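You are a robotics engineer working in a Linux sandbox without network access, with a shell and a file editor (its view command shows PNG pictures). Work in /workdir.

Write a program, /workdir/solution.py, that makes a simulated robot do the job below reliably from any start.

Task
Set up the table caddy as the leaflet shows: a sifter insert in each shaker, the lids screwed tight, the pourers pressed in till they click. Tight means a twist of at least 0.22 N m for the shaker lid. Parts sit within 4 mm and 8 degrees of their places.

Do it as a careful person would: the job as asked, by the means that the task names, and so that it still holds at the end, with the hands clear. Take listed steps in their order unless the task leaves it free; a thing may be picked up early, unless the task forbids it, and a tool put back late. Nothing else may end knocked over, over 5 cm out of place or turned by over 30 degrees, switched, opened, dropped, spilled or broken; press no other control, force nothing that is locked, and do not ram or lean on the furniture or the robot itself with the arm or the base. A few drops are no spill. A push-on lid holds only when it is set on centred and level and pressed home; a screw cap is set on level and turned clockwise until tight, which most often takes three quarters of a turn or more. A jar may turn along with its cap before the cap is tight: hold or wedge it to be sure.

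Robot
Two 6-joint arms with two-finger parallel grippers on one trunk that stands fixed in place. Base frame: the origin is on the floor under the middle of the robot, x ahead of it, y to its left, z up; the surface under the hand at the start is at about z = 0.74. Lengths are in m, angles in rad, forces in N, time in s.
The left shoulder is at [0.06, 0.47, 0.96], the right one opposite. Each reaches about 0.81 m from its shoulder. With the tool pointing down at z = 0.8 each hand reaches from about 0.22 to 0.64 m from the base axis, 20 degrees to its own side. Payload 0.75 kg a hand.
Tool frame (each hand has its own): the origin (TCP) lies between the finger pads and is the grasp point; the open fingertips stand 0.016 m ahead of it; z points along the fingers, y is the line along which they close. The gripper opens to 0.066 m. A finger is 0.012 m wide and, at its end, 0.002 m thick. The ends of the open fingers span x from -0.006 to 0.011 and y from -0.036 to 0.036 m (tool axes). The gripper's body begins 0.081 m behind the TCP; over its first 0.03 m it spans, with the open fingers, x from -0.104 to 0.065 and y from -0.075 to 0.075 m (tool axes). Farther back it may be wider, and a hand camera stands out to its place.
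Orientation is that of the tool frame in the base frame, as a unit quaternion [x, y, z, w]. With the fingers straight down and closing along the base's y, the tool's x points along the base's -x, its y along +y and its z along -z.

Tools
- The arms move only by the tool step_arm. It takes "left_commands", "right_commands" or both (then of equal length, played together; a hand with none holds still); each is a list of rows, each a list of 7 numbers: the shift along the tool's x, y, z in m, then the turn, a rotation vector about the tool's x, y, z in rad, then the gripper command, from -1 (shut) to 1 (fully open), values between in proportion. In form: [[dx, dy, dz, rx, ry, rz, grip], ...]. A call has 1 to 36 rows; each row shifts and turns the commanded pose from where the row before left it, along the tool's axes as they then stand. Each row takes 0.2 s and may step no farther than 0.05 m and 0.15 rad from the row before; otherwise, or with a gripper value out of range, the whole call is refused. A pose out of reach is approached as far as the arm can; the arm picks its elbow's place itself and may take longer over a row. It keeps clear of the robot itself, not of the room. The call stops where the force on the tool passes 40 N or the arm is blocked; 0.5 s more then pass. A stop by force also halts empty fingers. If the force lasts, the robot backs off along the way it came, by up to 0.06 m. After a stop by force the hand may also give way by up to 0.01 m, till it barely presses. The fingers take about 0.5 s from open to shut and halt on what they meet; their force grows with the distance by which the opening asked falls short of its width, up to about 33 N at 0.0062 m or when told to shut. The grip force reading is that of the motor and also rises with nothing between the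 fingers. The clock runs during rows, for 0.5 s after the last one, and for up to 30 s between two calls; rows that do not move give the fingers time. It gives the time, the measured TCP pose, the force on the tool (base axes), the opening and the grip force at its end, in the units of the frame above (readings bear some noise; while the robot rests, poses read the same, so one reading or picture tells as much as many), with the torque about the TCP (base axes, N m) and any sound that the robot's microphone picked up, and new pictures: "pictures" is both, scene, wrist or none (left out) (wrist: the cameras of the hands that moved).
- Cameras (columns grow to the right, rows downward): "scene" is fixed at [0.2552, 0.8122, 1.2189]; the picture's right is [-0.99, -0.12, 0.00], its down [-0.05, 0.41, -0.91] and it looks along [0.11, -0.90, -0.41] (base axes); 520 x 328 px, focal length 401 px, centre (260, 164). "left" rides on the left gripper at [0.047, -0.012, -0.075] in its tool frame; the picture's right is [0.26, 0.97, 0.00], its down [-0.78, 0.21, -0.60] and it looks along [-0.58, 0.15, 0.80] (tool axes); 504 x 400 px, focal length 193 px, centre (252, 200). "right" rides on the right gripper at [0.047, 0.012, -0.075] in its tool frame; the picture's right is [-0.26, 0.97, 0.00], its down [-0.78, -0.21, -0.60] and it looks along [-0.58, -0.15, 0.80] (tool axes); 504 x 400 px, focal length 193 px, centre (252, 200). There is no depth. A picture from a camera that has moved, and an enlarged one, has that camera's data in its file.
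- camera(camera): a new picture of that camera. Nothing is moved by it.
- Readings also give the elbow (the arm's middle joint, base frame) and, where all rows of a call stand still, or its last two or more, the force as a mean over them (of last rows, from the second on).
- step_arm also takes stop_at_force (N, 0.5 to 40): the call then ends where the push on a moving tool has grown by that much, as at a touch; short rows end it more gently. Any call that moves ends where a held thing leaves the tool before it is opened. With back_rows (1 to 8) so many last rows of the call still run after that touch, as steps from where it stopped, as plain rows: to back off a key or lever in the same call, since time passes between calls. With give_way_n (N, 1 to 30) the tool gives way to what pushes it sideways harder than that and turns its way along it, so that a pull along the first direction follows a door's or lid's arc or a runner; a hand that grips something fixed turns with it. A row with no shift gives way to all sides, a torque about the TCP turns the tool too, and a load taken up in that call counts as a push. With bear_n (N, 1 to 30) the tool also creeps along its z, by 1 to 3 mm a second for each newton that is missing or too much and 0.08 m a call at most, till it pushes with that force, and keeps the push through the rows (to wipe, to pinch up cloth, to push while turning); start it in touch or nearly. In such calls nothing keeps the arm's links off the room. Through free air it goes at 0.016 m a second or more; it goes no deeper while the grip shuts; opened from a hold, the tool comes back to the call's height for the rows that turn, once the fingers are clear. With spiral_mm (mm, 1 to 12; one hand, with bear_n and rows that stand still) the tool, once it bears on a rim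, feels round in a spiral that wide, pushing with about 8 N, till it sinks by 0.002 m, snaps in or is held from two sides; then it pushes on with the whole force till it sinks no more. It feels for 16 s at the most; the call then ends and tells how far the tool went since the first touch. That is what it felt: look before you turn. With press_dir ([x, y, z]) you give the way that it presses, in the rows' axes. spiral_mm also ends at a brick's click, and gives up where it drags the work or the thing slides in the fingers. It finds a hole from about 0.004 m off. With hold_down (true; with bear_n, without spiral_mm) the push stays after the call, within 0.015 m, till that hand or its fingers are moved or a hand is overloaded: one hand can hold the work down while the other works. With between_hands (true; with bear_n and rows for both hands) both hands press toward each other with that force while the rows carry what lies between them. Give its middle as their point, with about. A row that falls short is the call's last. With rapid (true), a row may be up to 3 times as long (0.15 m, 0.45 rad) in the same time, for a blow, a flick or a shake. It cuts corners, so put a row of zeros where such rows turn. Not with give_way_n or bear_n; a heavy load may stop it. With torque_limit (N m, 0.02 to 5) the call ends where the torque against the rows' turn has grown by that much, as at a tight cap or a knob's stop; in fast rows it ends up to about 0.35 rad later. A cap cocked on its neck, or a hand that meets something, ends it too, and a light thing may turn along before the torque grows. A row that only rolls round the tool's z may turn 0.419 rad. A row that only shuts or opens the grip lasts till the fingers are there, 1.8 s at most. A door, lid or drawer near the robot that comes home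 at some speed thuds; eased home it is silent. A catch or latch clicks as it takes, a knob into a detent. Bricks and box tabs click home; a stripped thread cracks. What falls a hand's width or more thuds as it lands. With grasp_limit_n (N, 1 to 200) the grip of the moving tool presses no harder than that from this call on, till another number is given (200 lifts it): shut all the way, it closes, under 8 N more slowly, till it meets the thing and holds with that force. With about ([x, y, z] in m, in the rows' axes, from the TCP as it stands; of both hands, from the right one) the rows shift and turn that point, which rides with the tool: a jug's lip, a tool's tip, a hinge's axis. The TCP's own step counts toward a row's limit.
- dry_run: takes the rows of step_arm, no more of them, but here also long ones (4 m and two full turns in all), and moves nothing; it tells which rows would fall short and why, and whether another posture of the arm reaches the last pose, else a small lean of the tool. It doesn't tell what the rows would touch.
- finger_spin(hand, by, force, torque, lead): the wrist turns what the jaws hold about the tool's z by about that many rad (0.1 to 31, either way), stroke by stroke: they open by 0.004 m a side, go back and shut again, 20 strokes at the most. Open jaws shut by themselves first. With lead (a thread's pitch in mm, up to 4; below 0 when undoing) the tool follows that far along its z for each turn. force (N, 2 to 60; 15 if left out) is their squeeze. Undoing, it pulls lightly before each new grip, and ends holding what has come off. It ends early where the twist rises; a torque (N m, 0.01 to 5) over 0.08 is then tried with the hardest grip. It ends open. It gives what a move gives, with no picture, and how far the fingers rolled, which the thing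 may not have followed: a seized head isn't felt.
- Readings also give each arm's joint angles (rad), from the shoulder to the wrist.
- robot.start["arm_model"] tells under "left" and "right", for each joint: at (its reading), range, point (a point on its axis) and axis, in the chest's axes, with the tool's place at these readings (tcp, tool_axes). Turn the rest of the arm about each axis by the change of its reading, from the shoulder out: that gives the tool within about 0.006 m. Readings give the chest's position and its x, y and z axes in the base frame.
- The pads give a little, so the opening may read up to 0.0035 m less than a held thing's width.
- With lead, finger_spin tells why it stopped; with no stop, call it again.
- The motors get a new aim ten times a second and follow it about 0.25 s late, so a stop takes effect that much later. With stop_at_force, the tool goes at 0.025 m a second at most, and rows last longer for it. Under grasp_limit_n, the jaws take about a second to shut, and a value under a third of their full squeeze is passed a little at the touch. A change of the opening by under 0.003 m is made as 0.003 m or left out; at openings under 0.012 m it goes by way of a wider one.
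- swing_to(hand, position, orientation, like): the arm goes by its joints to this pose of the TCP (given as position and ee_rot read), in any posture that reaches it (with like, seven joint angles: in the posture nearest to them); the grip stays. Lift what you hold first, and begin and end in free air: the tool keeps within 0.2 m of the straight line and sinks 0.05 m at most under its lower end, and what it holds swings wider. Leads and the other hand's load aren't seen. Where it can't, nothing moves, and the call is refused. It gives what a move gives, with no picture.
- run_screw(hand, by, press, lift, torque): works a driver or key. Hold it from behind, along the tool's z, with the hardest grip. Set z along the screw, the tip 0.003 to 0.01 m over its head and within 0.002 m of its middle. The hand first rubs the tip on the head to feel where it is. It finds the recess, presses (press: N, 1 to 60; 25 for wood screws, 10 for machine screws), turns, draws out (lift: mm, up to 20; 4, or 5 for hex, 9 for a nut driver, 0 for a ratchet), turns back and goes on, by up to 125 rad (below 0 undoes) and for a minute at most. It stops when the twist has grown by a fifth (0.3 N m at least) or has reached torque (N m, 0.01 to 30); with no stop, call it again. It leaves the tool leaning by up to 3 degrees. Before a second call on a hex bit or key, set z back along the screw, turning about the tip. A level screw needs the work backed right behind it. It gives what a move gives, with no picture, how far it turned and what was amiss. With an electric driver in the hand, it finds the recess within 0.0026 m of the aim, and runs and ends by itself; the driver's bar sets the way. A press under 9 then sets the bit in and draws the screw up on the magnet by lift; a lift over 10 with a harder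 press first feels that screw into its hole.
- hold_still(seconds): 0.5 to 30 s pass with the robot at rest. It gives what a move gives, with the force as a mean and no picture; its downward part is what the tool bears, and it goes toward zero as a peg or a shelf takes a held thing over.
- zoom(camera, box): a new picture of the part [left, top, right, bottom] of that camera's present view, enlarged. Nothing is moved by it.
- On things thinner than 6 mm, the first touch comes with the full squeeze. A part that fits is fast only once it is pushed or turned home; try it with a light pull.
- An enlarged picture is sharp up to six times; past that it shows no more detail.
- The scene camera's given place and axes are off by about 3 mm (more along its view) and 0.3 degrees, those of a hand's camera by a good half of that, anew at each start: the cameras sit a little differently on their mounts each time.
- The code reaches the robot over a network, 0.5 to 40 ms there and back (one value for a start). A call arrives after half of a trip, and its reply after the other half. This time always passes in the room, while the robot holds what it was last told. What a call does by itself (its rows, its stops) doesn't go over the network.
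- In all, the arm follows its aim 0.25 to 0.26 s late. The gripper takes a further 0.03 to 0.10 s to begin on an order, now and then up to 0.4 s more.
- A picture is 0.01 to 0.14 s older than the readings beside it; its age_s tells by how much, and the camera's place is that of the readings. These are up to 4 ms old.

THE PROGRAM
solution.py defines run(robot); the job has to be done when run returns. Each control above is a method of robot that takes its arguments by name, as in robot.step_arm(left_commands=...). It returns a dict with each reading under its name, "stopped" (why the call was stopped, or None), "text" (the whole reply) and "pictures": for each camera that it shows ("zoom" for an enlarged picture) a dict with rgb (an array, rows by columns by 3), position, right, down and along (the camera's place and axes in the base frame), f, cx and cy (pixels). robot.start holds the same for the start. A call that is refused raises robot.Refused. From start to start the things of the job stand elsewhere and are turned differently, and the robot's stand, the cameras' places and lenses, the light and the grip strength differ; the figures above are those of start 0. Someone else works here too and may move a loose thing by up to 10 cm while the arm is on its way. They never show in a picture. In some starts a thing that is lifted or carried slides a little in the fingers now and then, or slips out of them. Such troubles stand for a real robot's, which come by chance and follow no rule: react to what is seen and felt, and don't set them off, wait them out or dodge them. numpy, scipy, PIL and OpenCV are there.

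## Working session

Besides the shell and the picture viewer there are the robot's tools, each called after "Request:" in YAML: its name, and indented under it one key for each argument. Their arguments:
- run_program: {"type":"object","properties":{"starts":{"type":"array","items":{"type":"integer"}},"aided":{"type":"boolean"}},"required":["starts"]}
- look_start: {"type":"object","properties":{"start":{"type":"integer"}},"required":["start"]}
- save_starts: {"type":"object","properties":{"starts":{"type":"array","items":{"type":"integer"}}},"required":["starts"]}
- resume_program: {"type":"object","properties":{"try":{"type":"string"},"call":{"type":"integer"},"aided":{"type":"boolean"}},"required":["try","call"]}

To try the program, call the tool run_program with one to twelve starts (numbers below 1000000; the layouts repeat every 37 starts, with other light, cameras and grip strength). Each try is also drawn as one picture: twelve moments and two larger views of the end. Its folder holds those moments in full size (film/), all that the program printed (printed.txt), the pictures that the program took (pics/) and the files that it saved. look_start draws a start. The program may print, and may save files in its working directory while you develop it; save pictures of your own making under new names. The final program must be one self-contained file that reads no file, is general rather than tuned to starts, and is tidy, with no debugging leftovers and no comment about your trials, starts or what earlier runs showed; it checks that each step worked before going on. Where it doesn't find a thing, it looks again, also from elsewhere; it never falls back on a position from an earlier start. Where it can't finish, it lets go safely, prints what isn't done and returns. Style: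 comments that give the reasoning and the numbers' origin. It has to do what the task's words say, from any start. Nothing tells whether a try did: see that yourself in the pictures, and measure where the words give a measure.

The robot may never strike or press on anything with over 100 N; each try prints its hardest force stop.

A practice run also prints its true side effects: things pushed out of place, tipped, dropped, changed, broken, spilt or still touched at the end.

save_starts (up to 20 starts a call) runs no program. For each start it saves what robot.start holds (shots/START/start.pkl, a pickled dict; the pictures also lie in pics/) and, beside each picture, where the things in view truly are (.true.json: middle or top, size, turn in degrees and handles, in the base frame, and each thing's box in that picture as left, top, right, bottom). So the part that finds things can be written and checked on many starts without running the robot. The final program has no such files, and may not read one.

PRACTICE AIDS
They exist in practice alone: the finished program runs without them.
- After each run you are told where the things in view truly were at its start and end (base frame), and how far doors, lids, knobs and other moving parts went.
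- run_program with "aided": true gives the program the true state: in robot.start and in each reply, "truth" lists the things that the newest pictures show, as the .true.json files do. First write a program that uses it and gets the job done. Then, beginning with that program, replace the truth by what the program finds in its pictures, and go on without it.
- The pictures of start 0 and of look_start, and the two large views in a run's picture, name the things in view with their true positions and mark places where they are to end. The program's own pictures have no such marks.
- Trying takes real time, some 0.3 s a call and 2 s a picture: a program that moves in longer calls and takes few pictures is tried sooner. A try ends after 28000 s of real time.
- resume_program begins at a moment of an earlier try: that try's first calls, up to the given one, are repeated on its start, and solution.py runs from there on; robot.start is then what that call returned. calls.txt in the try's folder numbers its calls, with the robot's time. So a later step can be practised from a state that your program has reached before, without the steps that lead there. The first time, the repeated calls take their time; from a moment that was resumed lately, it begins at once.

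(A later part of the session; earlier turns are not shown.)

```bash
cd /workdir && cat src/62_hand.py src/61_watching.py
```

```text
# ---------------------------------------------------------------- the hand and its grasps
PAD = 0.012  # the pads grip best this far ahead of the TCP
STAND_OFF = 0.075  # the hand looks at a part from this far back along its fingers
LIFT = 0.028  # holders and pockets are 0.02 m deep at most


def wire_box(x, y, z, step=0.016):
    """Points along the edges of a box."""
    axes = [np.linspace(a, b, int((b - a) / step) + 2) for a, b in (x, y, z)]
    points = grid(*axes)
    return points[sum(np.isin(points[:, k], axes[k][[0, -1]]) for k in range(3)) > 1]


# Rail, camera, the housing opposite and the wrist, in tool axes, from pictures of the gripper.
HAND_BODY = np.vstack([wire_box((-0.024, 0.024), (-0.076, 0.076), (-0.09, -0.056)),
                       wire_box((0.035, 0.068), (-0.026, 0.026), (-0.10, -0.064)),
                       wire_box((-0.108, -0.03), (-0.028, 0.028), (-0.146, -0.086), 0.025),
                       wire_box((-0.033, 0.033), (-0.033, 0.033), (-0.23, -0.11), 0.04)])
FOREARM_BODY = np.array([(x, y, z) for x in np.arange(-0.27, 0, 0.03) for y in (-0.04, 0, 0.04) for z in (-0.07, 0.04)])


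def hand_points(gap):
    """The hand as points. A finger widens and thickens from its tip to its root."""
    z = np.array([0.016, 0.010, 0.003, -0.005, -0.014, -0.024, -0.036, -0.05])
    half, thick = 0.0068 + 0.19 * (0.016 - z), 0.0025 + 0.53 * (0.016 - z)
    return np.vstack([np.c_[half * a, side * (gap / 2 + thick * b), z] for side in (1, -1)
                      for a, b in ((-1, 0), (1, 0), (-0.85, 1), (0, 1), (0.85, 1))] + [HAND_BODY])


def backed(T, by):
    """Tool poses drawn back along the fingers."""
    return T @ pose(-UP * by)


def grasp(z, yaw, lean):
    """The tool in a part's frame: its pads level with each other at height z, its fingers leaning."""
    return backed(pose(UP * z, tool_axes(yaw, lean, yaw)), PAD)


def pierces(kind, points):
    """Whether any of each set of points (..., n, 3), in the part's frame, lies within the part."""
    hit = False
    for solid in kind.solids:
        outline = solid[:len(solid) // 2]
        normals = np.cross(unit(np.roll(outline, -1, 0) - outline), UP)
        inside = (points @ normals.T - (outline * normals).sum(1)).max(-1) < 0.001
        hit = hit | (inside & (points[..., 2] > solid[0, 2] - 0.003) & (points[..., 2] < solid[-1, 2] + 0.003)).any(-1)
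    return hit


class Grasps:
    """The ways to hold one kind of part. `poses` has a row for each, with all its equal turns.

    bands: (height of the pads, width there, headings, cost)."""

    def __init__(self, kind, bands, most_lean):
        turns = [pose(R=R) for R in (turned(2 * np.pi, round(2 * np.pi / kind.period)) if kind.period else turned(2 * np.pi, 24))]
        poses, self.width, self.cost = [], [], []
        for z, width, yaws, cost in bands:
            for yaw, lean in itertools.product(yaws, span(most_lean, 0.15)):
                # The insert's flange is only just thicker than the fingertips' corners reach down.
                G = grasp(z + (0.006 * abs(np.sin(lean)) if kind is INSERT else 0), yaw, lean)
                if not pierces(kind, np.array([apply(backed(G, b), hand_points(width + 0.004)) for b in (0, 0.02)])).any():
                    poses.append(turns @ G)
                    self.width.append(width)
                    # A slight lean with the camera beneath gives the best view.
                    self.cost.append(cost + 0.8 * abs(lean - 0.25) + 0.3 * (lean < 0))
        self.poses, self.width, self.cost = np.array(poses), np.array(self.width), np.array(self.cost)
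        # At a seat, a hand that leans far sees little, and its camera comes close to the neighbours.
        self.seat_cost = 10 * np.maximum(np.arccos(-self.poses[:, 0, 2, 2].clip(-1, 1)) - 0.6, 0)


def bottle_grasps(kind, heights, neck_z, neck):
    """By two sides, by two cut corners, or by the neck. Low grips are only for moving it about."""
    return Grasps(kind, [(z, 0.045, [0], cost) for z, cost in heights]
                  + [(z, 0.0566, [np.pi / 4], cost + 1.5) for z, cost in heights]
                  + [(neck_z, neck, np.arange(4) * np.pi / 8, 1.5)], 2.7)


GRASPS = {
    **dict.fromkeys(SHAKERS, bottle_grasps(SHAKERS[0], [(0.044, 0), (0.032, 0.3), (0.016, 0.8), (0.009, 2.5)], 0.071, 0.038)),
    **dict.fromkeys(CRUETS, bottle_grasps(CRUETS[0], [(0.073, 0), (0.056, 0.2), (0.038, 0.4), (0.018, 1), (0.01, 2.5)], 0.113, 0.0244)),
    INSERT: Grasps(INSERT, [(0.0105, 0.036, [0], 0)], 1.5),
    LID: Grasps(LID, [(0.012, 0.046, [0], 0)], 1.5),
    POT: Grasps(POT, [(0.035, 0.03, [0], 0), (0.018, 0.03, [0], 0.5), (0.04, 0.03, [0], 1)], 2.7),
    CARD: Grasps(CARD, [(0.075, 0.002, [0], 0), (0.088, 0.002, [0], 1)], 1.2),
    POURER: Grasps(POURER, [(0.024, 0.0242, np.arange(24) * np.pi / 12, 0)], 1.35),
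}


def opening_for(width):
    return np.clip(width + 0.014, 0.026, FULL_GAP)


def grips(kind, width, gap):
    """Whether this gap is right for a grip. The pads give by 3.5 mm, a pourer's rubber by 9 mm more.
    A lying bottle may only roll square to the pads once it is lifted."""
    return (max(width - (0.012 if kind is POURER else 0.0045), NO_GAP) < gap
            < width + (0.01 if kind in BOTTLES else 0.003))


# What it costs to keep none, one, ... or all of the MARGINS.
CRAMPED = np.array([np.inf, 4.0, 1.5, 0.5, 0.0])
# Within EASE of its range's end a joint costs more and more: a stretched arm is soft and
# inexact, and a straight wrist makes the two rolls whirl.
EASE, STRAIN = np.array([0.2, 0.15, 0.5, 0.6, 0.4, 0.35]), np.array([2, 2, 3, 2, 3, 3])


def strain(arm, poses):
    q = arm.inverse(poses) - arm.errors[:6]
    slack = np.nan_to_num(np.minimum(q - JOINT_LOW, JOINT_HIGH - q), nan=-1)
    return np.where((slack > 0).all(-1), np.clip(1 - slack / EASE, 0, 1) ** 2 @ STRAIN, np.inf)


def effort(arm, heights, poses, gap, backs=(0,)):
    """The cost of having the tool at each pose, and at these distances back from it. A hand that
    comes from the whole stand-off is there to lift or lower something."""
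    cost = np.maximum(strain(arm, poses), strain(arm, backed(poses, backs[-1])))
    if backs[-1] == STAND_OFF:
        cost[np.isinf(strain(arm, pose(UP * LIFT) @ poses))] = np.inf
    kept = np.full(len(poses), len(MARGINS)) * np.isfinite(cost)
    for back in backs:
        k = np.flatnonzero(kept)
        kept[k] = np.minimum(kept[k], heights.room(backed(poses[k], back), hand_points(gap), 0.002))
    k = np.flatnonzero(kept)
    kept[k] = np.minimum(kept[k], heights.room(arm.links(arm.inverse(poses[k]))[0], FOREARM_BODY, 0.005))
    return cost + CRAMPED[kept]


def grasp_efforts(arms, heights, kind, poses, backs=(0, 0.02, 0.045, STAND_OFF), wider=0.0):
    """The cost for each pose of a part, arm, grasp and turn of that grasp."""
    grasps = GRASPS[kind]
    cost = np.full((len(poses), len(arms)) + grasps.poses.shape[:2], np.inf, np.float32)
    for a, arm in enumerate(arms):
        for width in np.unique(grasps.width):
            g = np.flatnonzero(grasps.width == width)
            for k in range(0, len(poses), 16):
                tools = poses[k:k + 16, None, None] @ grasps.poses[g]
                some = np.full(tools.shape[:3], np.inf)
                down = tools[..., 2, 2] < 0.1
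                some[down] = effort(arm, heights, tools[down], opening_for(width + wider), backs)
                cost[k:k + 16, a, g] = some
    return cost


def cheapest(cost):
    """Of each grasp's turns: the least cost, and which turn has it."""
    return cost.min(-1), cost.argmin(-1)
# ---------------------------------------------------------------- close looks at known things

def without_nearer(view, parts, middle=None):
    """A copy of a view less the parts that stand nearer than a place, or less all of them."""
    view = view.copy()
    limit = np.inf if middle is None else norm(middle - view.eye) - 1e-4
    hide([view], [s for p in parts if norm(p.middle - view.eye) < limit for s in p.solids])
    return view


def agreement(members, moves, straddle):
    """From 0 to 1 for each move: how well the members (shape, pose, view) show after it."""
    good, seen = np.hstack([sum(np.array(shape.evidence(view, np.float32(some @ T), straddle)) for shape, T, view in members)
                            for some in np.array_split(moves, len(moves) // 600 + 1)])
    return good / (seen + 0.02)


def locate(members, middle, search, sigma):
    """Tries a grid of shifts and turns as wide as `search`, then fits. Returns the match and the move."""
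    twists = grid(*(span(far, step) for far, step in zip(search, [0.0025] * 3 + [0.05] * 3)))
    moves = pose(middle + twists[:, :3], Rotation.from_rotvec(twists[:, 3:]).as_matrix()) @ pose(-middle)
    scores = agreement(members, moves, 0.003) / (1 + 0.025 * norm(twists / sigma) ** 2)
    move = fit_edges(members, middle, sigma, x=twists[scores.argmax()])
    return agreement(members, move[None], 0.002)[0], move


def locate_part(world, part, views, far=0.0075):
    """A part that rests on something, within `far` of where it is thought to be. Returns the match and its pose."""
    views = [without_nearer(v, world.parts, part.middle) for v in views]
    turns, tilt = bool(part.kind.period) or part.pose[2, 2] < 0.99, tilt_play(part.kind, part.pose)
    match, move = locate([(part.shape, part.pose, v) for v in views], part.middle,
                         [far, far, 0, *tilt * (part.kind is CARD), 0.15 * turns],
                         [0.004, 0.004, 0.0005 if part.kind is CARD else 0.001, *tilt, 0.08 if turns else FIXED])
    return match, move @ part.pose


def locate_held(arm, view):
    """The pads fix a part across the fingers, but it may slide and pivot between them. That is rare,
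    and edges behind it can mislead, so the farther it would have gone, the better it has to match.
    Returns the match and the tool's pose in the part's frame."""
    kind, T = arm.load.kind, inv(arm.hold)
    shape = HELD.get(kind, kind.shape)
    if kind is POURER:  # its rubber gives
        shape = shape.squeezed(T[1, :3], min(arm.gap / arm.width, 0.97))
    pads = pose(UP * PAD, rot_y(np.arctan2(T[0, 2], T[2, 2])))  # with z along the part
    view, T = view.copy(), inv(pads) @ T
    view.T = inv(arm.pose @ pads) @ view.T
    pivot = 0.6 if kind in BOTTLES else 0.15  # only a bottle is heavy enough to swing far
    twists = grid(span(0.01, 0.002), [0], np.arange(-10, 7) * 0.002, [0], span(pivot, 0.05), [0])
    if kind is CARD:  # seen edge-on, a millimetre across it would pass for a centimetre along it
        twists = np.zeros((1, 6))
    moves = pose(twists[:, :3], rot_y(twists[:, 4]))
    unusual = np.log1p(norm(twists / [0.0025, 1, 0.0025, 1, 0.05, 1]) ** 2)
    good, seen = shape.evidence(view, np.float32(moves @ T), 0.002)
    match = good / (np.maximum(seen, seen[unusual.argmin()]) + 0.02)  # showing less is no merit
    plain = match > max(0.45, 2 * match[unusual < 1.4].max())
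    k = np.where(plain | (unusual < 2.5), match - 0.07 * unusual, -1).argmax()
    slid = unusual[k] > 1.4
    T = moves[k] @ T if slid else T
    T = fit_edges([(shape, T, view)], np.zeros(3),
                  [0.0015, 0.001, 0.0015, 0.012, 0.04 if slid else 0.015, 0.05 if kind is POURER else 0.012]) @ T
    return agreement([(shape, T, view)], np.eye(4)[None], 0.002)[0], inv(pads @ T)


def locate_caddy(world, views, middle):
    """The caddy with all that sits in it. Returns the match and its pose as these views have it;
    its height and tilt take up what error the arm still has in this posture."""
    members = [(CADDY, world.caddy, without_nearer(v, world.parts)) for v in views]
    members += [(p.shape, p.pose, without_nearer(v, world.parts, p.middle)) for v in views for p in world.parts if p.done]
    match, move = locate(members, middle, [0.005, 0.005, 0, 0, 0, 0.05], [0.004, 0.004, 0.0012, 0.006, 0.006, 0.03])
    return match, move @ world.caddy


def find_caddy(world, views, middle):
    """For a caddy that may have slid by 0.1 m and turned. Returns the match and its pose.
    A shift by one pocket looks much alike, so the best few places are compared with its parts in it."""
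    last = world.caddy
    tries = grid(span(0.11, 0.005), span(0.11, 0.005), span(0.4, 0.05))
    poses = pose(last[:3, 3] + tries * [1, 1, 0], rot_z(tries[:, 2] + heading(last[:, 0])))
    scores, found = CADDY.match(views, poses, 0.005), []
    for _ in range(3):
        k = scores.argmax()
        model = copy.copy(world)
        model.parts = [copy.copy(p) for p in world.parts]
        model.move_caddy(poses[k])
        found.append(locate_caddy(model, views, middle))
        scores[norm(tries - tries[k]) < 0.06] = 0
    return max(found, key=lambda f: f[0])


def seating_error(world, part, views):
    """The match of a part in its seat, and the twist from where it belongs to where it is."""
    members = [(part.shape, part.pose, without_nearer(v, world.parts, part.middle)) for v in views]
    match, move = locate(members, part.middle, [0, 0, 0.005, 0, 0, 0], [0.002, 0.002, 0.004, 0.08, 0.08, 0.08 if part.kind.period else FIXED])
    return match, between(pose(part.middle), move @ pose(part.middle))


def spout_turn(world, pourer, views):
    """The match of a pourer in its cruet, and how far it is turned from where it is thought to be.
    A millimetre at its tip makes 7 degrees, and two views differ by as much in place; so each view
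    is fitted by itself, and the middle value counts. A wide turn has to show plainly in the spout."""
    def fit(T, view):
        match, move = locate([(pourer.shape, T, view)], apply(T, POURER.middle),
                             [0.005, 0.005, 0, 0, 0, 0.3], [0.004, 0.004, 0.003, FIXED, FIXED, 0.3])
        T = move @ T
        return match, pourer.shape.fit([view], T, [0.003, 0.003, 0.002, FIXED, FIXED, 0.2])

    views, turns, turn = [without_nearer(v, world.parts, pourer.middle) for v in views], span(np.pi, 0.05), 0.0
    for _ in range(2):
        T = pourer.pose @ pose(R=rot_z(turn))
        fits = [fit(T, v) for v in views]
        match, more = np.median([(m, between(T, found)[5]) for m, found in fits], 0)
        turn += more
        spins = rot_z(turn + turns) @ pourer.pose[:3, :3]
        good, seen = sum(np.array(SPOUT.evidence(v, np.float32(pose(found[:3, 3], spins)), 0.0015))
                         for v, (_, found) in zip(views, fits))
        votes = good / (seen + 0.02)
        note("votes", np.degrees([between(pourer.pose, f)[5] for _, f in fits]), np.degrees(turns[votes.argmax()]), votes.max(), votes[abs(turns) < 0.12].max())  #D
        if votes.max() < votes[abs(turns) < 0.12].max() + 0.1:
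            break
        turn += turns[votes.argmax()]
    return match, wrap(turn)
```

```bash
cd /workdir && cat src/60_finding.py src/58_world.py
```

```text
# ---------------------------------------------------------------- finding the parts
SEARCH_STEP = 0.007
FIXED = 1e-4  # a sigma that holds an unknown in its place


def tilt_play(kind, T):
    """How far a resting part may tilt about the base's x and y: the card about its foot, since its
    holder is wider than itself, and other parts only where they do not rest on a flat side."""
    leans = T[2, 2] < 0.99 and (kind is POURER or abs(T[2, 2]) > 0.1)
    free = abs(T[:2, 0]).round() if kind is CARD else np.full(2, leans)
    return np.maximum(0.08 * free, FIXED)


def resting(kind, R, places):
    """Poses with the part's middle over these places (x, y, level), its lowest point on the level."""
    poses = np.tile(pose(R=R), (len(places), 1, 1))
    poses[:, :3, 3] = places - np.r_[(R @ kind.middle)[:2], (kind.hull @ R[2]).min()]
    return poses


def paint_maps(views, paint):
    for v in views:
        like = likeness(v.small - v.kin.cast, *paint_table([paint])[:5]) * v.free[::4, ::4]
        n = int(0.05 * v.f) | 1  # about a bottle's width, from a survey's distance
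        yield np.minimum(cv2.blur(like, (n, n)), 0.04)


def hide(views, solids):
    """Takes what is already known out of the pictures, so that it is not found again as something else."""
    for v in views:
        for corners in solids:
            if (apply(inv(v.T), corners)[:, 2] > 0.02).all():
                cv2.fillConvexPoly(v.free, cv2.convexHull(np.round(v.project(corners)).astype(np.int32)), 0)


def table_cells(board, near=None, far=0.0):
    """Places on the board and on the table round it, from its front edge and the wall on."""
    cells = apply(board, grid(np.arange(-0.21, 0.39, SEARCH_STEP), np.arange(-0.6, 0.6, SEARCH_STEP), [0])) * [1, 1, 0]
    return cells if near is None else cells[norm(cells[:, :2] - near[:2]) < far]


def keyed(kind, views, cells, area):
    """The cells, of this many m2, in whose neighbourhood the views show most of a kind's key paint."""
    middles, votes = cells + UP * (BOARD_Z + 0.03), 0
    chosen = sharpest(views, middles, 8)
    for v, patch, used in zip(views, paint_maps(views, kind.key), chosen):
        votes = votes + used * sample(patch, v.project(middles) / 4)
    return cells[np.argsort(-votes / (chosen.sum(0) + 0.5))[:int(area / SEARCH_STEP ** 2)]]


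def places_for(kind, stance, world, cells):
    """The cells where a part may rest in this stance, each with the height of what bears it."""
    board, tray = past_edge(world.board, BOARD_SIZE, cells), past_edge(world.tray, TRAY_SIZE, cells)
    upright = stance[0][2, 2]
    if kind is CARD:  # it stands only in its holder
        return cells[tray < 0] + UP * TRAY_Z
    if kind in (LID, INSERT) and 0.1 < upright < 0.99:
        return cells[abs(board - 0.005) < 0.012] + UP * TABLE_Z
    board[past_edge(world.caddy, CADDY_SIZE, cells) < 0] = np.nan
    rim = 0.012 if kind is INSERT else 0  # the tray's white corners would pass for inserts
    return np.vstack([cells[tray < -rim] + UP * TRAY_Z, cells[(board < 0.005) & (tray > rim)] + UP * BOARD_Z,
                      cells[board > 0] + UP * TABLE_Z])


def shows_holes(views, T):
    """From 0 to 1: how plainly an insert's seven holes show, each darker than the face round it."""
    holes = level(np.vstack([[0, 0], ring(8, 6)]), 12.6) / 1000
    face = level(np.vstack([ring(4.2, 6), ring(8, 12)[1::2], ring(14, 6)]), 12.6) / 1000
    best = 0.0
    for v, R in itertools.product(views, turned(np.pi / 3, 6)):
        if unit(apply(inv(T), v.eye))[2] > 0.4 and v.sees(apply(T, face)).all():
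            dark, light = (v.colours(v.project(apply(T, points @ R)))[:, 2] for points in (holes, face))
            best = max(best, np.sort(light)[3] - dark.max())
    return min(best / 0.1, 1)


def shows_picks(views, T):
    """From -0.4 to 0.6: how plainly a pot's top shows the fine stripes of toothpicks."""
    middle, stripes = apply(T, UP * 0.053), []
    for v in views:
        uv = v.project(middle) + grid(span(0.009, 0.001), span(0.009, 0.001)) / v.pixel_size(middle)
        if sample(v.free, uv, True).mean() > 0.9:
            light = v.colours(uv)[:, 2].reshape(19, 19)
            stripes.append(np.median(abs(light - cv2.blur(light, (5, 5)))))
    return min(np.median(stripes) / 0.05, 1) - 0.4 if stripes else 0.0


def spout_turned(views, T, margin):
    """A standing pourer's heading shows only in the thin end of its spout, which stands out from
    what lies on both sides of it, and in its bright tip. Returns the pose at the heading that shows
    best, if that beats the present one by this factor."""
    turns, along = np.arange(120) * np.pi / 60, np.array([0.45, 0.6, 0.75, 0.9, 1])
    spouts = apply(T, np.c_[0.0082 * along, 0 * along, 0.0477 + 0.016 * along] @ rot_z(-turns))
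    total, count = 0, 0.5
    for v in views:
        uv, size = v.project(spouts), v.pixel_size(spouts[0, 0])
        radius, blur = (0.0035 - 0.001 * along[:, None]) / size, max(1.2, 0.0007 / size)
        across = unit(uv[:, -1:] - uv[:, :1])[..., ::-1] * [1, -1]
        steps = [norm(v.colours(uv + side * across * (radius + blur)) - v.colours(uv + side * across * (radius - blur)))
                 for side in (1, -1)]
        tip = v.colours(uv[:, -1:])[..., 2] - v.colours(uv[:, -1:] + ring(radius[-1] + blur, 8))[..., 2]
        seen = v.sees(spouts).all(1)
        total += seen * (np.minimum(*steps)[:, :-1].clip(0, 0.3).mean(1) + tip.clip(0, 0.3).mean(1) / 2)
        count += seen
    scores = total / count
    scores += (np.roll(scores, 1) + np.roll(scores, -1)) / 2
    return T @ pose(R=rot_z(turns[scores.argmax()])) if scores.max() > margin * scores[abs(wrap(turns)) < 0.1].max() else T


def nearest_views(views, place):
    return [v for v, good in zip(views, sharpest(views, place[None], 8)) if good[0]]


def verdict(kind, views, T):
    """How well a part shows at a pose, on the scale of kind.sure."""
    match = kind.shapes(T)[0].match(views, T[None], 0.002)[0]
    match *= 0.93 if tilt_play(kind, T).max() > FIXED else 1  # a leaning part fits more easily
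    detail = {INSERT: shows_holes, POT: shows_picks}.get(kind)  # white and steel have a faint outline
    return match + (0.2 * detail(views, T) if detail else 0)


def polish(kind, views, T, far, turn, step):
    """The best pose on a fine grid near T, then fitted to the edges; with its match first."""
    middle, shape = apply(T, kind.middle), kind.shapes(T)[0]
    views = nearest_views(views, middle)
    if not views:
        return 0.0, T
    shifts = grid(span(far, step), span(far, step), [0])
    poses = np.vstack([np.tile(pose(middle, rot_z(yaw)) @ pose(-middle) @ T, (len(shifts), 1, 1)) for yaw in span(turn, 0.08)])
    poses[:, :3, 3] += np.tile(shifts, (len(poses) // len(shifts), 1))
    T = poses[shape.match(views, poses, 1.3 * step).argmax()]
    T = shape.fit(views, T, [0.004, 0.004, 0.0004 if kind is CARD else 0.002, *tilt_play(kind, T), 0.06 if turn else FIXED])
    if kind is POURER and T[2, 2] > 0.99:
        T = spout_turned(views, T, 1)
    return verdict(kind, views, T), T


def settle(kind, views, T):
    """Like polish, for a part that may lie any way: among ever closer scattered poses."""
    views, chance = nearest_views(views, apply(T, kind.middle)), np.random.default_rng(0)
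    if not views:
        return 0.0, T
    for size in (1, 0.7, 0.4, 0.25):
        twists = chance.normal(size=(1500, 6)) * size * [0.004, 0.004, 0.004, 0.12, 0.12, 0.25]
        poses = T @ pose(kind.middle + twists[:, :3], Rotation.from_rotvec(twists[:, 3:]).as_matrix()) @ pose(-kind.middle)
        T = poses[kind.shape.match(views, poses, 0.0015 + 0.0025 * size).argmax()]
    T = kind.shape.fit(views, T, [0.002] * 3 + [0.04] * 3, (0.002, 0.001))
    if T[2, 2] > 0.99:  # it simply stands
        T = flat_pose(*T[:2, 3], heading(T[:, 0]), T[2, 3])
    return verdict(kind, views, T), T


def best_few(kind, views, poses, count):
    """Of many poses the likeliest few, each at another place."""
    if not len(poses):
        return
    shape, outline = kind.shapes(poses[-1])
    poses = poses[np.argsort(-outline.match(views, poses, 0.004, 4))[:150 * count]]
    scores = shape.match(views, poses, 0.004)
    middles = poses[:, :3, :3] @ kind.middle + poses[:, :3, 3]
    for _ in range(count):
        k = scores.argmax()
        if scores[k] > 0.1:
            yield poses[k]
        scores[norm(middles - middles[k]) < 0.025] = 0


def sightings(kind, stance, views, places, count):
    """The best few places for one stance, as (match, pose)."""
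    return [polish(kind, views, T, 0.005, 0.16 * (len(stance) > 1), 0.0025)
            for T in best_few(kind, views, np.vstack([resting(kind, R, places) for R in stance]), count)]


def tumbled(kind, world, cells):
    """The poses in which a part may have come to rest over these cells: at any angle, on whatever
    is there, and borne on both sides of its middle."""
    heights, poses = world.heights(), []
    ground = np.where(world.pockets() & (heights.plain < CADDY_Z + 0.001), CADDY_Z - POCKET_DEPTH, heights.plain)
    rolls = turned(kind.period, 1 + 2 * bool(kind.period) + 2 * (kind is POURER))
    for tilt in np.arange(8) * np.pi / 12:
        for R in (R @ roll for R in tilted(tilt, 1 + int(21 * np.sin(tilt))) for roll in rolls):
            body = (kind.body - kind.middle) @ R.T
            under = heights.cells(cells[:, :1] + body[:, 0], cells[:, 1:2] + body[:, 1])
            z = (ground[under] - body[:, 2]).max(1, keepdims=True)
            bears, along = heights.wide[1][under] > z + body[:, 2] - 0.2 * kind.radius, body[:, :2] @ R[:2, 2]
            stays = bears[:, along >= 0].any(1) & bears[:, along <= 0].any(1) & (z[:, 0] < CADDY_Z + kind.radius)
            poses.append(pose(np.c_[cells[:, :2], z][stays] - R @ kind.middle, R))
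    return np.vstack(poses)


def look_round(kind, views, world, middle, far):
    """The best (match, pose) in any stance within `far` of a place."""
    cells = grid(span(far, SEARCH_STEP), span(far, SEARCH_STEP), [0]) + middle * [1, 1, 0]
    found = [f for stance in kind.stances
             for f in sightings(kind, stance, views, places_for(kind, stance, world, cells), 1)]
    return max(found, key=lambda f: f[0], default=(0.0, None))


def right_way_round(kind, views, world, match, T):
    """A lying part looks much the same turned about its label, or about the middle of its wall.
    What has toppled off the board most often points away from it."""
    if abs(T[2, 2]) > 0.1 or kind not in BOTTLES + [POT]:
        return match, T
    plain = kind.shape.paints == (kind.key or "mirror")
    centre = apply(T, kind.shape.points[plain].mean(0))
    other = polish(kind, views, pose(centre, rot_z(np.pi)) @ pose(-centre) @ T, 0.005, 0.08, 0.0025)
    outward = np.diff(past_edge(world.board, BOARD_SIZE, centre + np.outer([0, 0.01], T[:3, 2])))[0] / 0.01
    keep = match + 0.1 * outward * (T[2, 3] < BOARD_Z + 0.016) > other[0]
    return max(match, other[0]), T if keep else other[1]


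def find_tray(views, world):
    """The tray is the one large patch on the board that is neither yellow nor wood."""
    grey = from_above(views, [~np.logical_or(*board_and_wood(v)) for v in views], TRAY_Z)
    cells = level(TABLE_CORNER + 0.004 * np.argwhere(grey >= 0), 0)
    grey *= (past_edge(world.board, BOARD_SIZE, cells) < -0.01).reshape(grey.shape)
    tray = best_box(grey, TRAY_SIZE, span(np.pi / 2, 0.04))
    return None if tray is None else flat_pose(*tray, TRAY_Z)


def find_leaflet(views, world):
    """It stands behind the board and faces the robot."""
    poses = np.array([world.board @ flat_pose(*t, TABLE_Z - BOARD_Z)
                      for t in grid(np.arange(0.16, 0.3, 0.008), span(0.2, 0.008), span(0.24, 0.04))])
    return LEAFLET.fit(views, poses[LEAFLET.match(views, poses, 0.006).argmax()],
                       [0.005, 0.005, FIXED, FIXED, FIXED, 0.03], (0.006, 0.003))


def find_parts(views, world, near=None, far=0.0, share=1.0):
    """Adds the parts that the world still lacks, if they reach this share of a sure match.
    Returns faint sightings of any not found.

    Standing parts on the board come first, being quick to find; the search widens for the rest.
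    Near a given place it also takes in parts that lean on something or lie on the caddy."""
    views, cells, faint = [v.copy() for v in views], table_cells(world.board, near, far), []
    hide(views, [s for p in world.parts for s in p.solids] + [world.caddy_solid()] * (near is None)
         + [apply(world.leaflet, on_leaflet(-212, 212, 0, 303) / 1000)])
    for wide, kind in itertools.product((False, True)[near is not None:], world.lacking):
        missing = WANTED[kind] - len(world.of(kind))
        some = cells if wide else cells[past_edge(world.board, BOARD_SIZE, cells) < 0.01]
        if not (missing and len(some) and views):
            continue
        some = keyed(kind, views, some, 0.06) if kind.key else some
        seen = [f for stance in kind.stances[:None if wide else 1]
                for f in sightings(kind, stance, views, places_for(kind, stance, world, some), missing + 1)]
        if wide and near is not None:
            seen += [settle(kind, views, T) for T in best_few(kind, views, tumbled(kind, world, some), missing + 2)]
        for match, T in sorted(seen, key=lambda f: -f[0]):
            middle = apply(T, kind.middle)
            if not missing or match < 0.5 * kind.sure or not any(v.sees(middle) for v in views):
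                continue
            match, T = right_way_round(kind, views, world, *max(
                polish(kind, views, T, 0, 0, 0.002), look_round(kind, views, world, middle, 0.007), key=lambda f: f[0]))
            if any(look_round(rival, views, world, middle, 0.035)[0] > match for rival in world.lacking
                   if kind.key and rival.key == kind.key and rival is not kind):
                continue  # a part of the other bottle with a label of this colour
            if match > kind.sure * share if wide else match > kind.sure and T[2, 2] > 0.99:
                world.parts.append(Part(kind, T))
                world.parts[-1].match = match  #D
                hide(views, world.parts[-1].solids)
                missing -= 1
            elif wide and all(other is not kind or norm(place - middle) > 0.025 for _, other, place in faint):
                faint.append((match / kind.sure, kind, middle))
    return sorted((f for f in faint if f[1] in world.lacking), key=lambda f: -f[0])
# ---------------------------------------------------------------- what stands where
TRAY_Z, TRAY_SIZE = 0.758, np.array([0.13, 0.195])
POCKET_DEPTH = 0.020
HOLDERS = {CARD: grid([-0.04, 0.04], [-0.011, 0.011], [0.012]), POURER: level(ring(0.012, 8), 0.018)}  # on the tray
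MAP_CORNER, MAP_STEP, MAP_SHAPE = np.array([0.0, -0.9]), 0.003, (360, 600)
MARGINS = (0.002, 0.005, 0.010, 0.020)  # room kept to the side, from the least to the wanted


def past_edge(T, size, points):
    """How far points lie outside a level oblong; below zero within it."""
    return (abs(apply(inv(T), points)[..., :2]) - size / 2).max(-1)


class Part:
    """A part of the job. `seat` is the place that it sits in; it is `done` once it stays there."""

    def __init__(self, kind, T):
        self.kind, self.pose, self.seat, self.done = kind, T, None, False
        # A lid is then turned till it is tight, and a pourer till it points the right way.
        self.turned, self.strokes, self.finished = 0.0, 0, False
        self.failed = []  # tool poses at which taking it has gone wrong
        self.trusted = False  # whether a search has shown it where a close look did not

    @property
    def middle(self):
        return apply(self.pose, self.kind.middle)

    @property
    def shape(self):
        return self.kind.seated if self.seat else self.kind.shapes(self.pose)[0]

    @property
    def solids(self):
        return [apply(self.pose, s) for s in self.kind.solids]


class Seat:
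    """A place that takes a part: a pocket of the caddy, or the top of what sits in the seat `below`."""

    def __init__(self, world, kind, below=None):
        self.world, self.kind, self.below = world, kind, below
        self.failed = []  # tool poses at which a part did not go in
        # How far the part's foot goes down past the mouth. A lid comes onto the insert's flange.
        self.depth = {INSERT: 0.0074, LID: 0.0106, POURER: 0.0178}.get(kind, POCKET_DEPTH)
        if below is None:
            self.name, self.local = kind.name, pose([*PLACES[kind.name][:2], 0])
        else:
            self.name, self.local = below.name, shifted(below.local, UP * (below.kind.height - below.depth))

    @property
    def mouth(self):
        """The part's pose as its foot is about to go in."""
        return self.world.caddy @ self.local

    @property
    def pose(self):
        return shifted(self.mouth, -UP * self.depth)

    @property
    def occupant(self):
        return next((p for p in self.world.parts if p.seat is self), None)

    @property
    def under(self):
        return [] if self.below is None else [self.below.occupant] + self.below.under

    @property
    def filled(self):
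        return self.occupant is not None and self.occupant.done

    @property
    def finished(self):
        return self.filled and (self.kind not in (LID, POURER) or self.occupant.finished)


class Heights:
    """How high the things reach over each spot of the table, widened by each of the MARGINS."""

    def __init__(self, solids, sill):
        self.sill = sill
        heights = np.zeros(MAP_SHAPE, np.float32)
        for corners in sorted(solids, key=lambda s: s[:, 2].max()):
            cells = np.round(((corners[:, :2] - MAP_CORNER) / MAP_STEP - 0.5) * 16).astype(np.int32)
            cv2.fillConvexPoly(heights, cv2.convexHull(cells[:, ::-1].copy()), float(corners[:, 2].max()), shift=4)
        self.plain = heights.ravel()
        self.wide = []
        for margin in MARGINS:  # filling has already added half a cell
            n = int(margin / MAP_STEP)
            disc = norm(grid(span(n, 1), span(n, 1))) <= n + 0.3
            self.wide.append(cv2.dilate(heights, disc.reshape(2 * n + 1, -1).astype(np.uint8)).ravel())

    @staticmethod
    def cells(x, y):
        i = np.clip((x - MAP_CORNER[0]) / MAP_STEP, 0, MAP_SHAPE[0] - 1).astype(np.int32)
        j = np.clip((y - MAP_CORNER[1]) / MAP_STEP, 0, MAP_SHAPE[1] - 1).astype(np.int32)
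        return i * MAP_SHAPE[1] + j

    def room(self, poses, points, spare=0.0):
        """How many of the MARGINS a body keeps at each pose; `spare` is its room beneath."""
        points = np.float32(np.c_[points, np.ones(len(points))].T)
        kept = np.zeros(len(poses), int)
        for k in range(0, len(poses), 1000):
            x, y, z = (np.float32(poses[k:k + 1000, axis]) @ points for axis in range(3))
            z[(y < self.sill) & (abs(z - 1.017) < 0.035)] = 0  # the window's sill juts out of the wall
            cells, z = self.cells(x, y), z - np.float32(spare)
            kept[k:k + 1000] = sum((wide.take(cells) < z).all(1) for wide in self.wide)
        return kept


class World:
    """Poses of the board's top, the caddy, the tray and the leaflet; and the parts."""

    def __init__(self, board, caddy):
        self.board, self.caddy = board, caddy
        self.tray = self.leaflet = None
        self.first_caddy = caddy
        self.holders, self.parts = [], []  # holders: (kind, the pose of a part that stands in it)
        self.doubts = []  # blocks in which a lost part may stand
        shakers, cruets = ([Seat(self, kind) for kind in kinds] for kinds in (SHAKERS, CRUETS))
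        inserts = [Seat(self, INSERT, seat) for seat in shakers]
        # The leaflet's steps, in its order.
        self.steps = [shakers, inserts, [Seat(self, LID, seat) for seat in inserts], [Seat(self, POT)],
                      [Seat(self, CARD)], cruets, [Seat(self, POURER, seat) for seat in cruets]]

    def move_caddy(self, T):
        """It stays level on the board, and takes its parts along."""
        T = flat_pose(*T[:2, 3], heading(T[:, 0]), CADDY_Z)
        for part in self.parts:
            if self.on_caddy(part.pose):
                part.pose = T @ inv(self.caddy) @ part.pose
        self.caddy = T

    def on_caddy(self, T):
        return past_edge(self.caddy, CADDY_SIZE, T[:3, 3]) < -0.003

    def of(self, *kinds):
        return [p for p in self.parts if p.kind in kinds]

    @property
    def lacking(self):
        return [kind for kind, count in WANTED.items() if len(self.of(kind)) < count]

    def is_free(self, name):
        return not any(p.seat and p.seat.name == name for p in self.parts)

    def caddy_solid(self, top=0.0):
        return apply(self.caddy, grid([-0.145, 0.145], [-0.08, 0.08], [BOARD_Z - CADDY_Z, top]))

    def pockets(self):
        """Which cells of a map of heights lie in the caddy's pockets."""
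        return Heights([apply(self.caddy, level(rectangle(*place, 0.005)[0][:, :2], 0)) for place in PLACES.values()], 0).plain > 0

    def furniture(self):
        """The room's measures are counted from the board's middle, as pictures of it give them."""
        solids = [apply(self.board, s) for s in (
            grid([-0.21, 1], [-1, 1], [TABLE_Z - BOARD_Z]),
            grid([-0.16, 0.16], [-0.44, 0.44], [0]),
            grid([-1, 1], [-1, -0.6], [2]),  # the wall
            grid([0.05, 0.35], [0.54, 0.85], [0.06]))]  # the towel
        solids.append(grid([0, 0.13], [-0.3, 0.3], [2]))  # the robot's own trunk
        if self.tray is not None:
            solids.append(apply(self.tray, grid(*np.outer(TRAY_SIZE / 2, [-1, 1]), [0])))
        if self.leaflet is not None:  # as steps, and as a block over its stand
            solids += [apply(self.leaflet, grid([x - 0.005, 0.22], [-0.212, 0.212], [1.73 * x + 0.003]))
                       for x in np.arange(1, 31) / 200]
        return solids + [apply(T, HOLDERS[kind]) for kind, T in self.holders] + self.doubts

    def heights(self, *without, caddy_top=0.0):
        return Heights(self.furniture() + [self.caddy_solid(caddy_top)]
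                       + [s for p in self.parts if p not in without for s in p.solids], self.board[1, 3] - 0.545)
```

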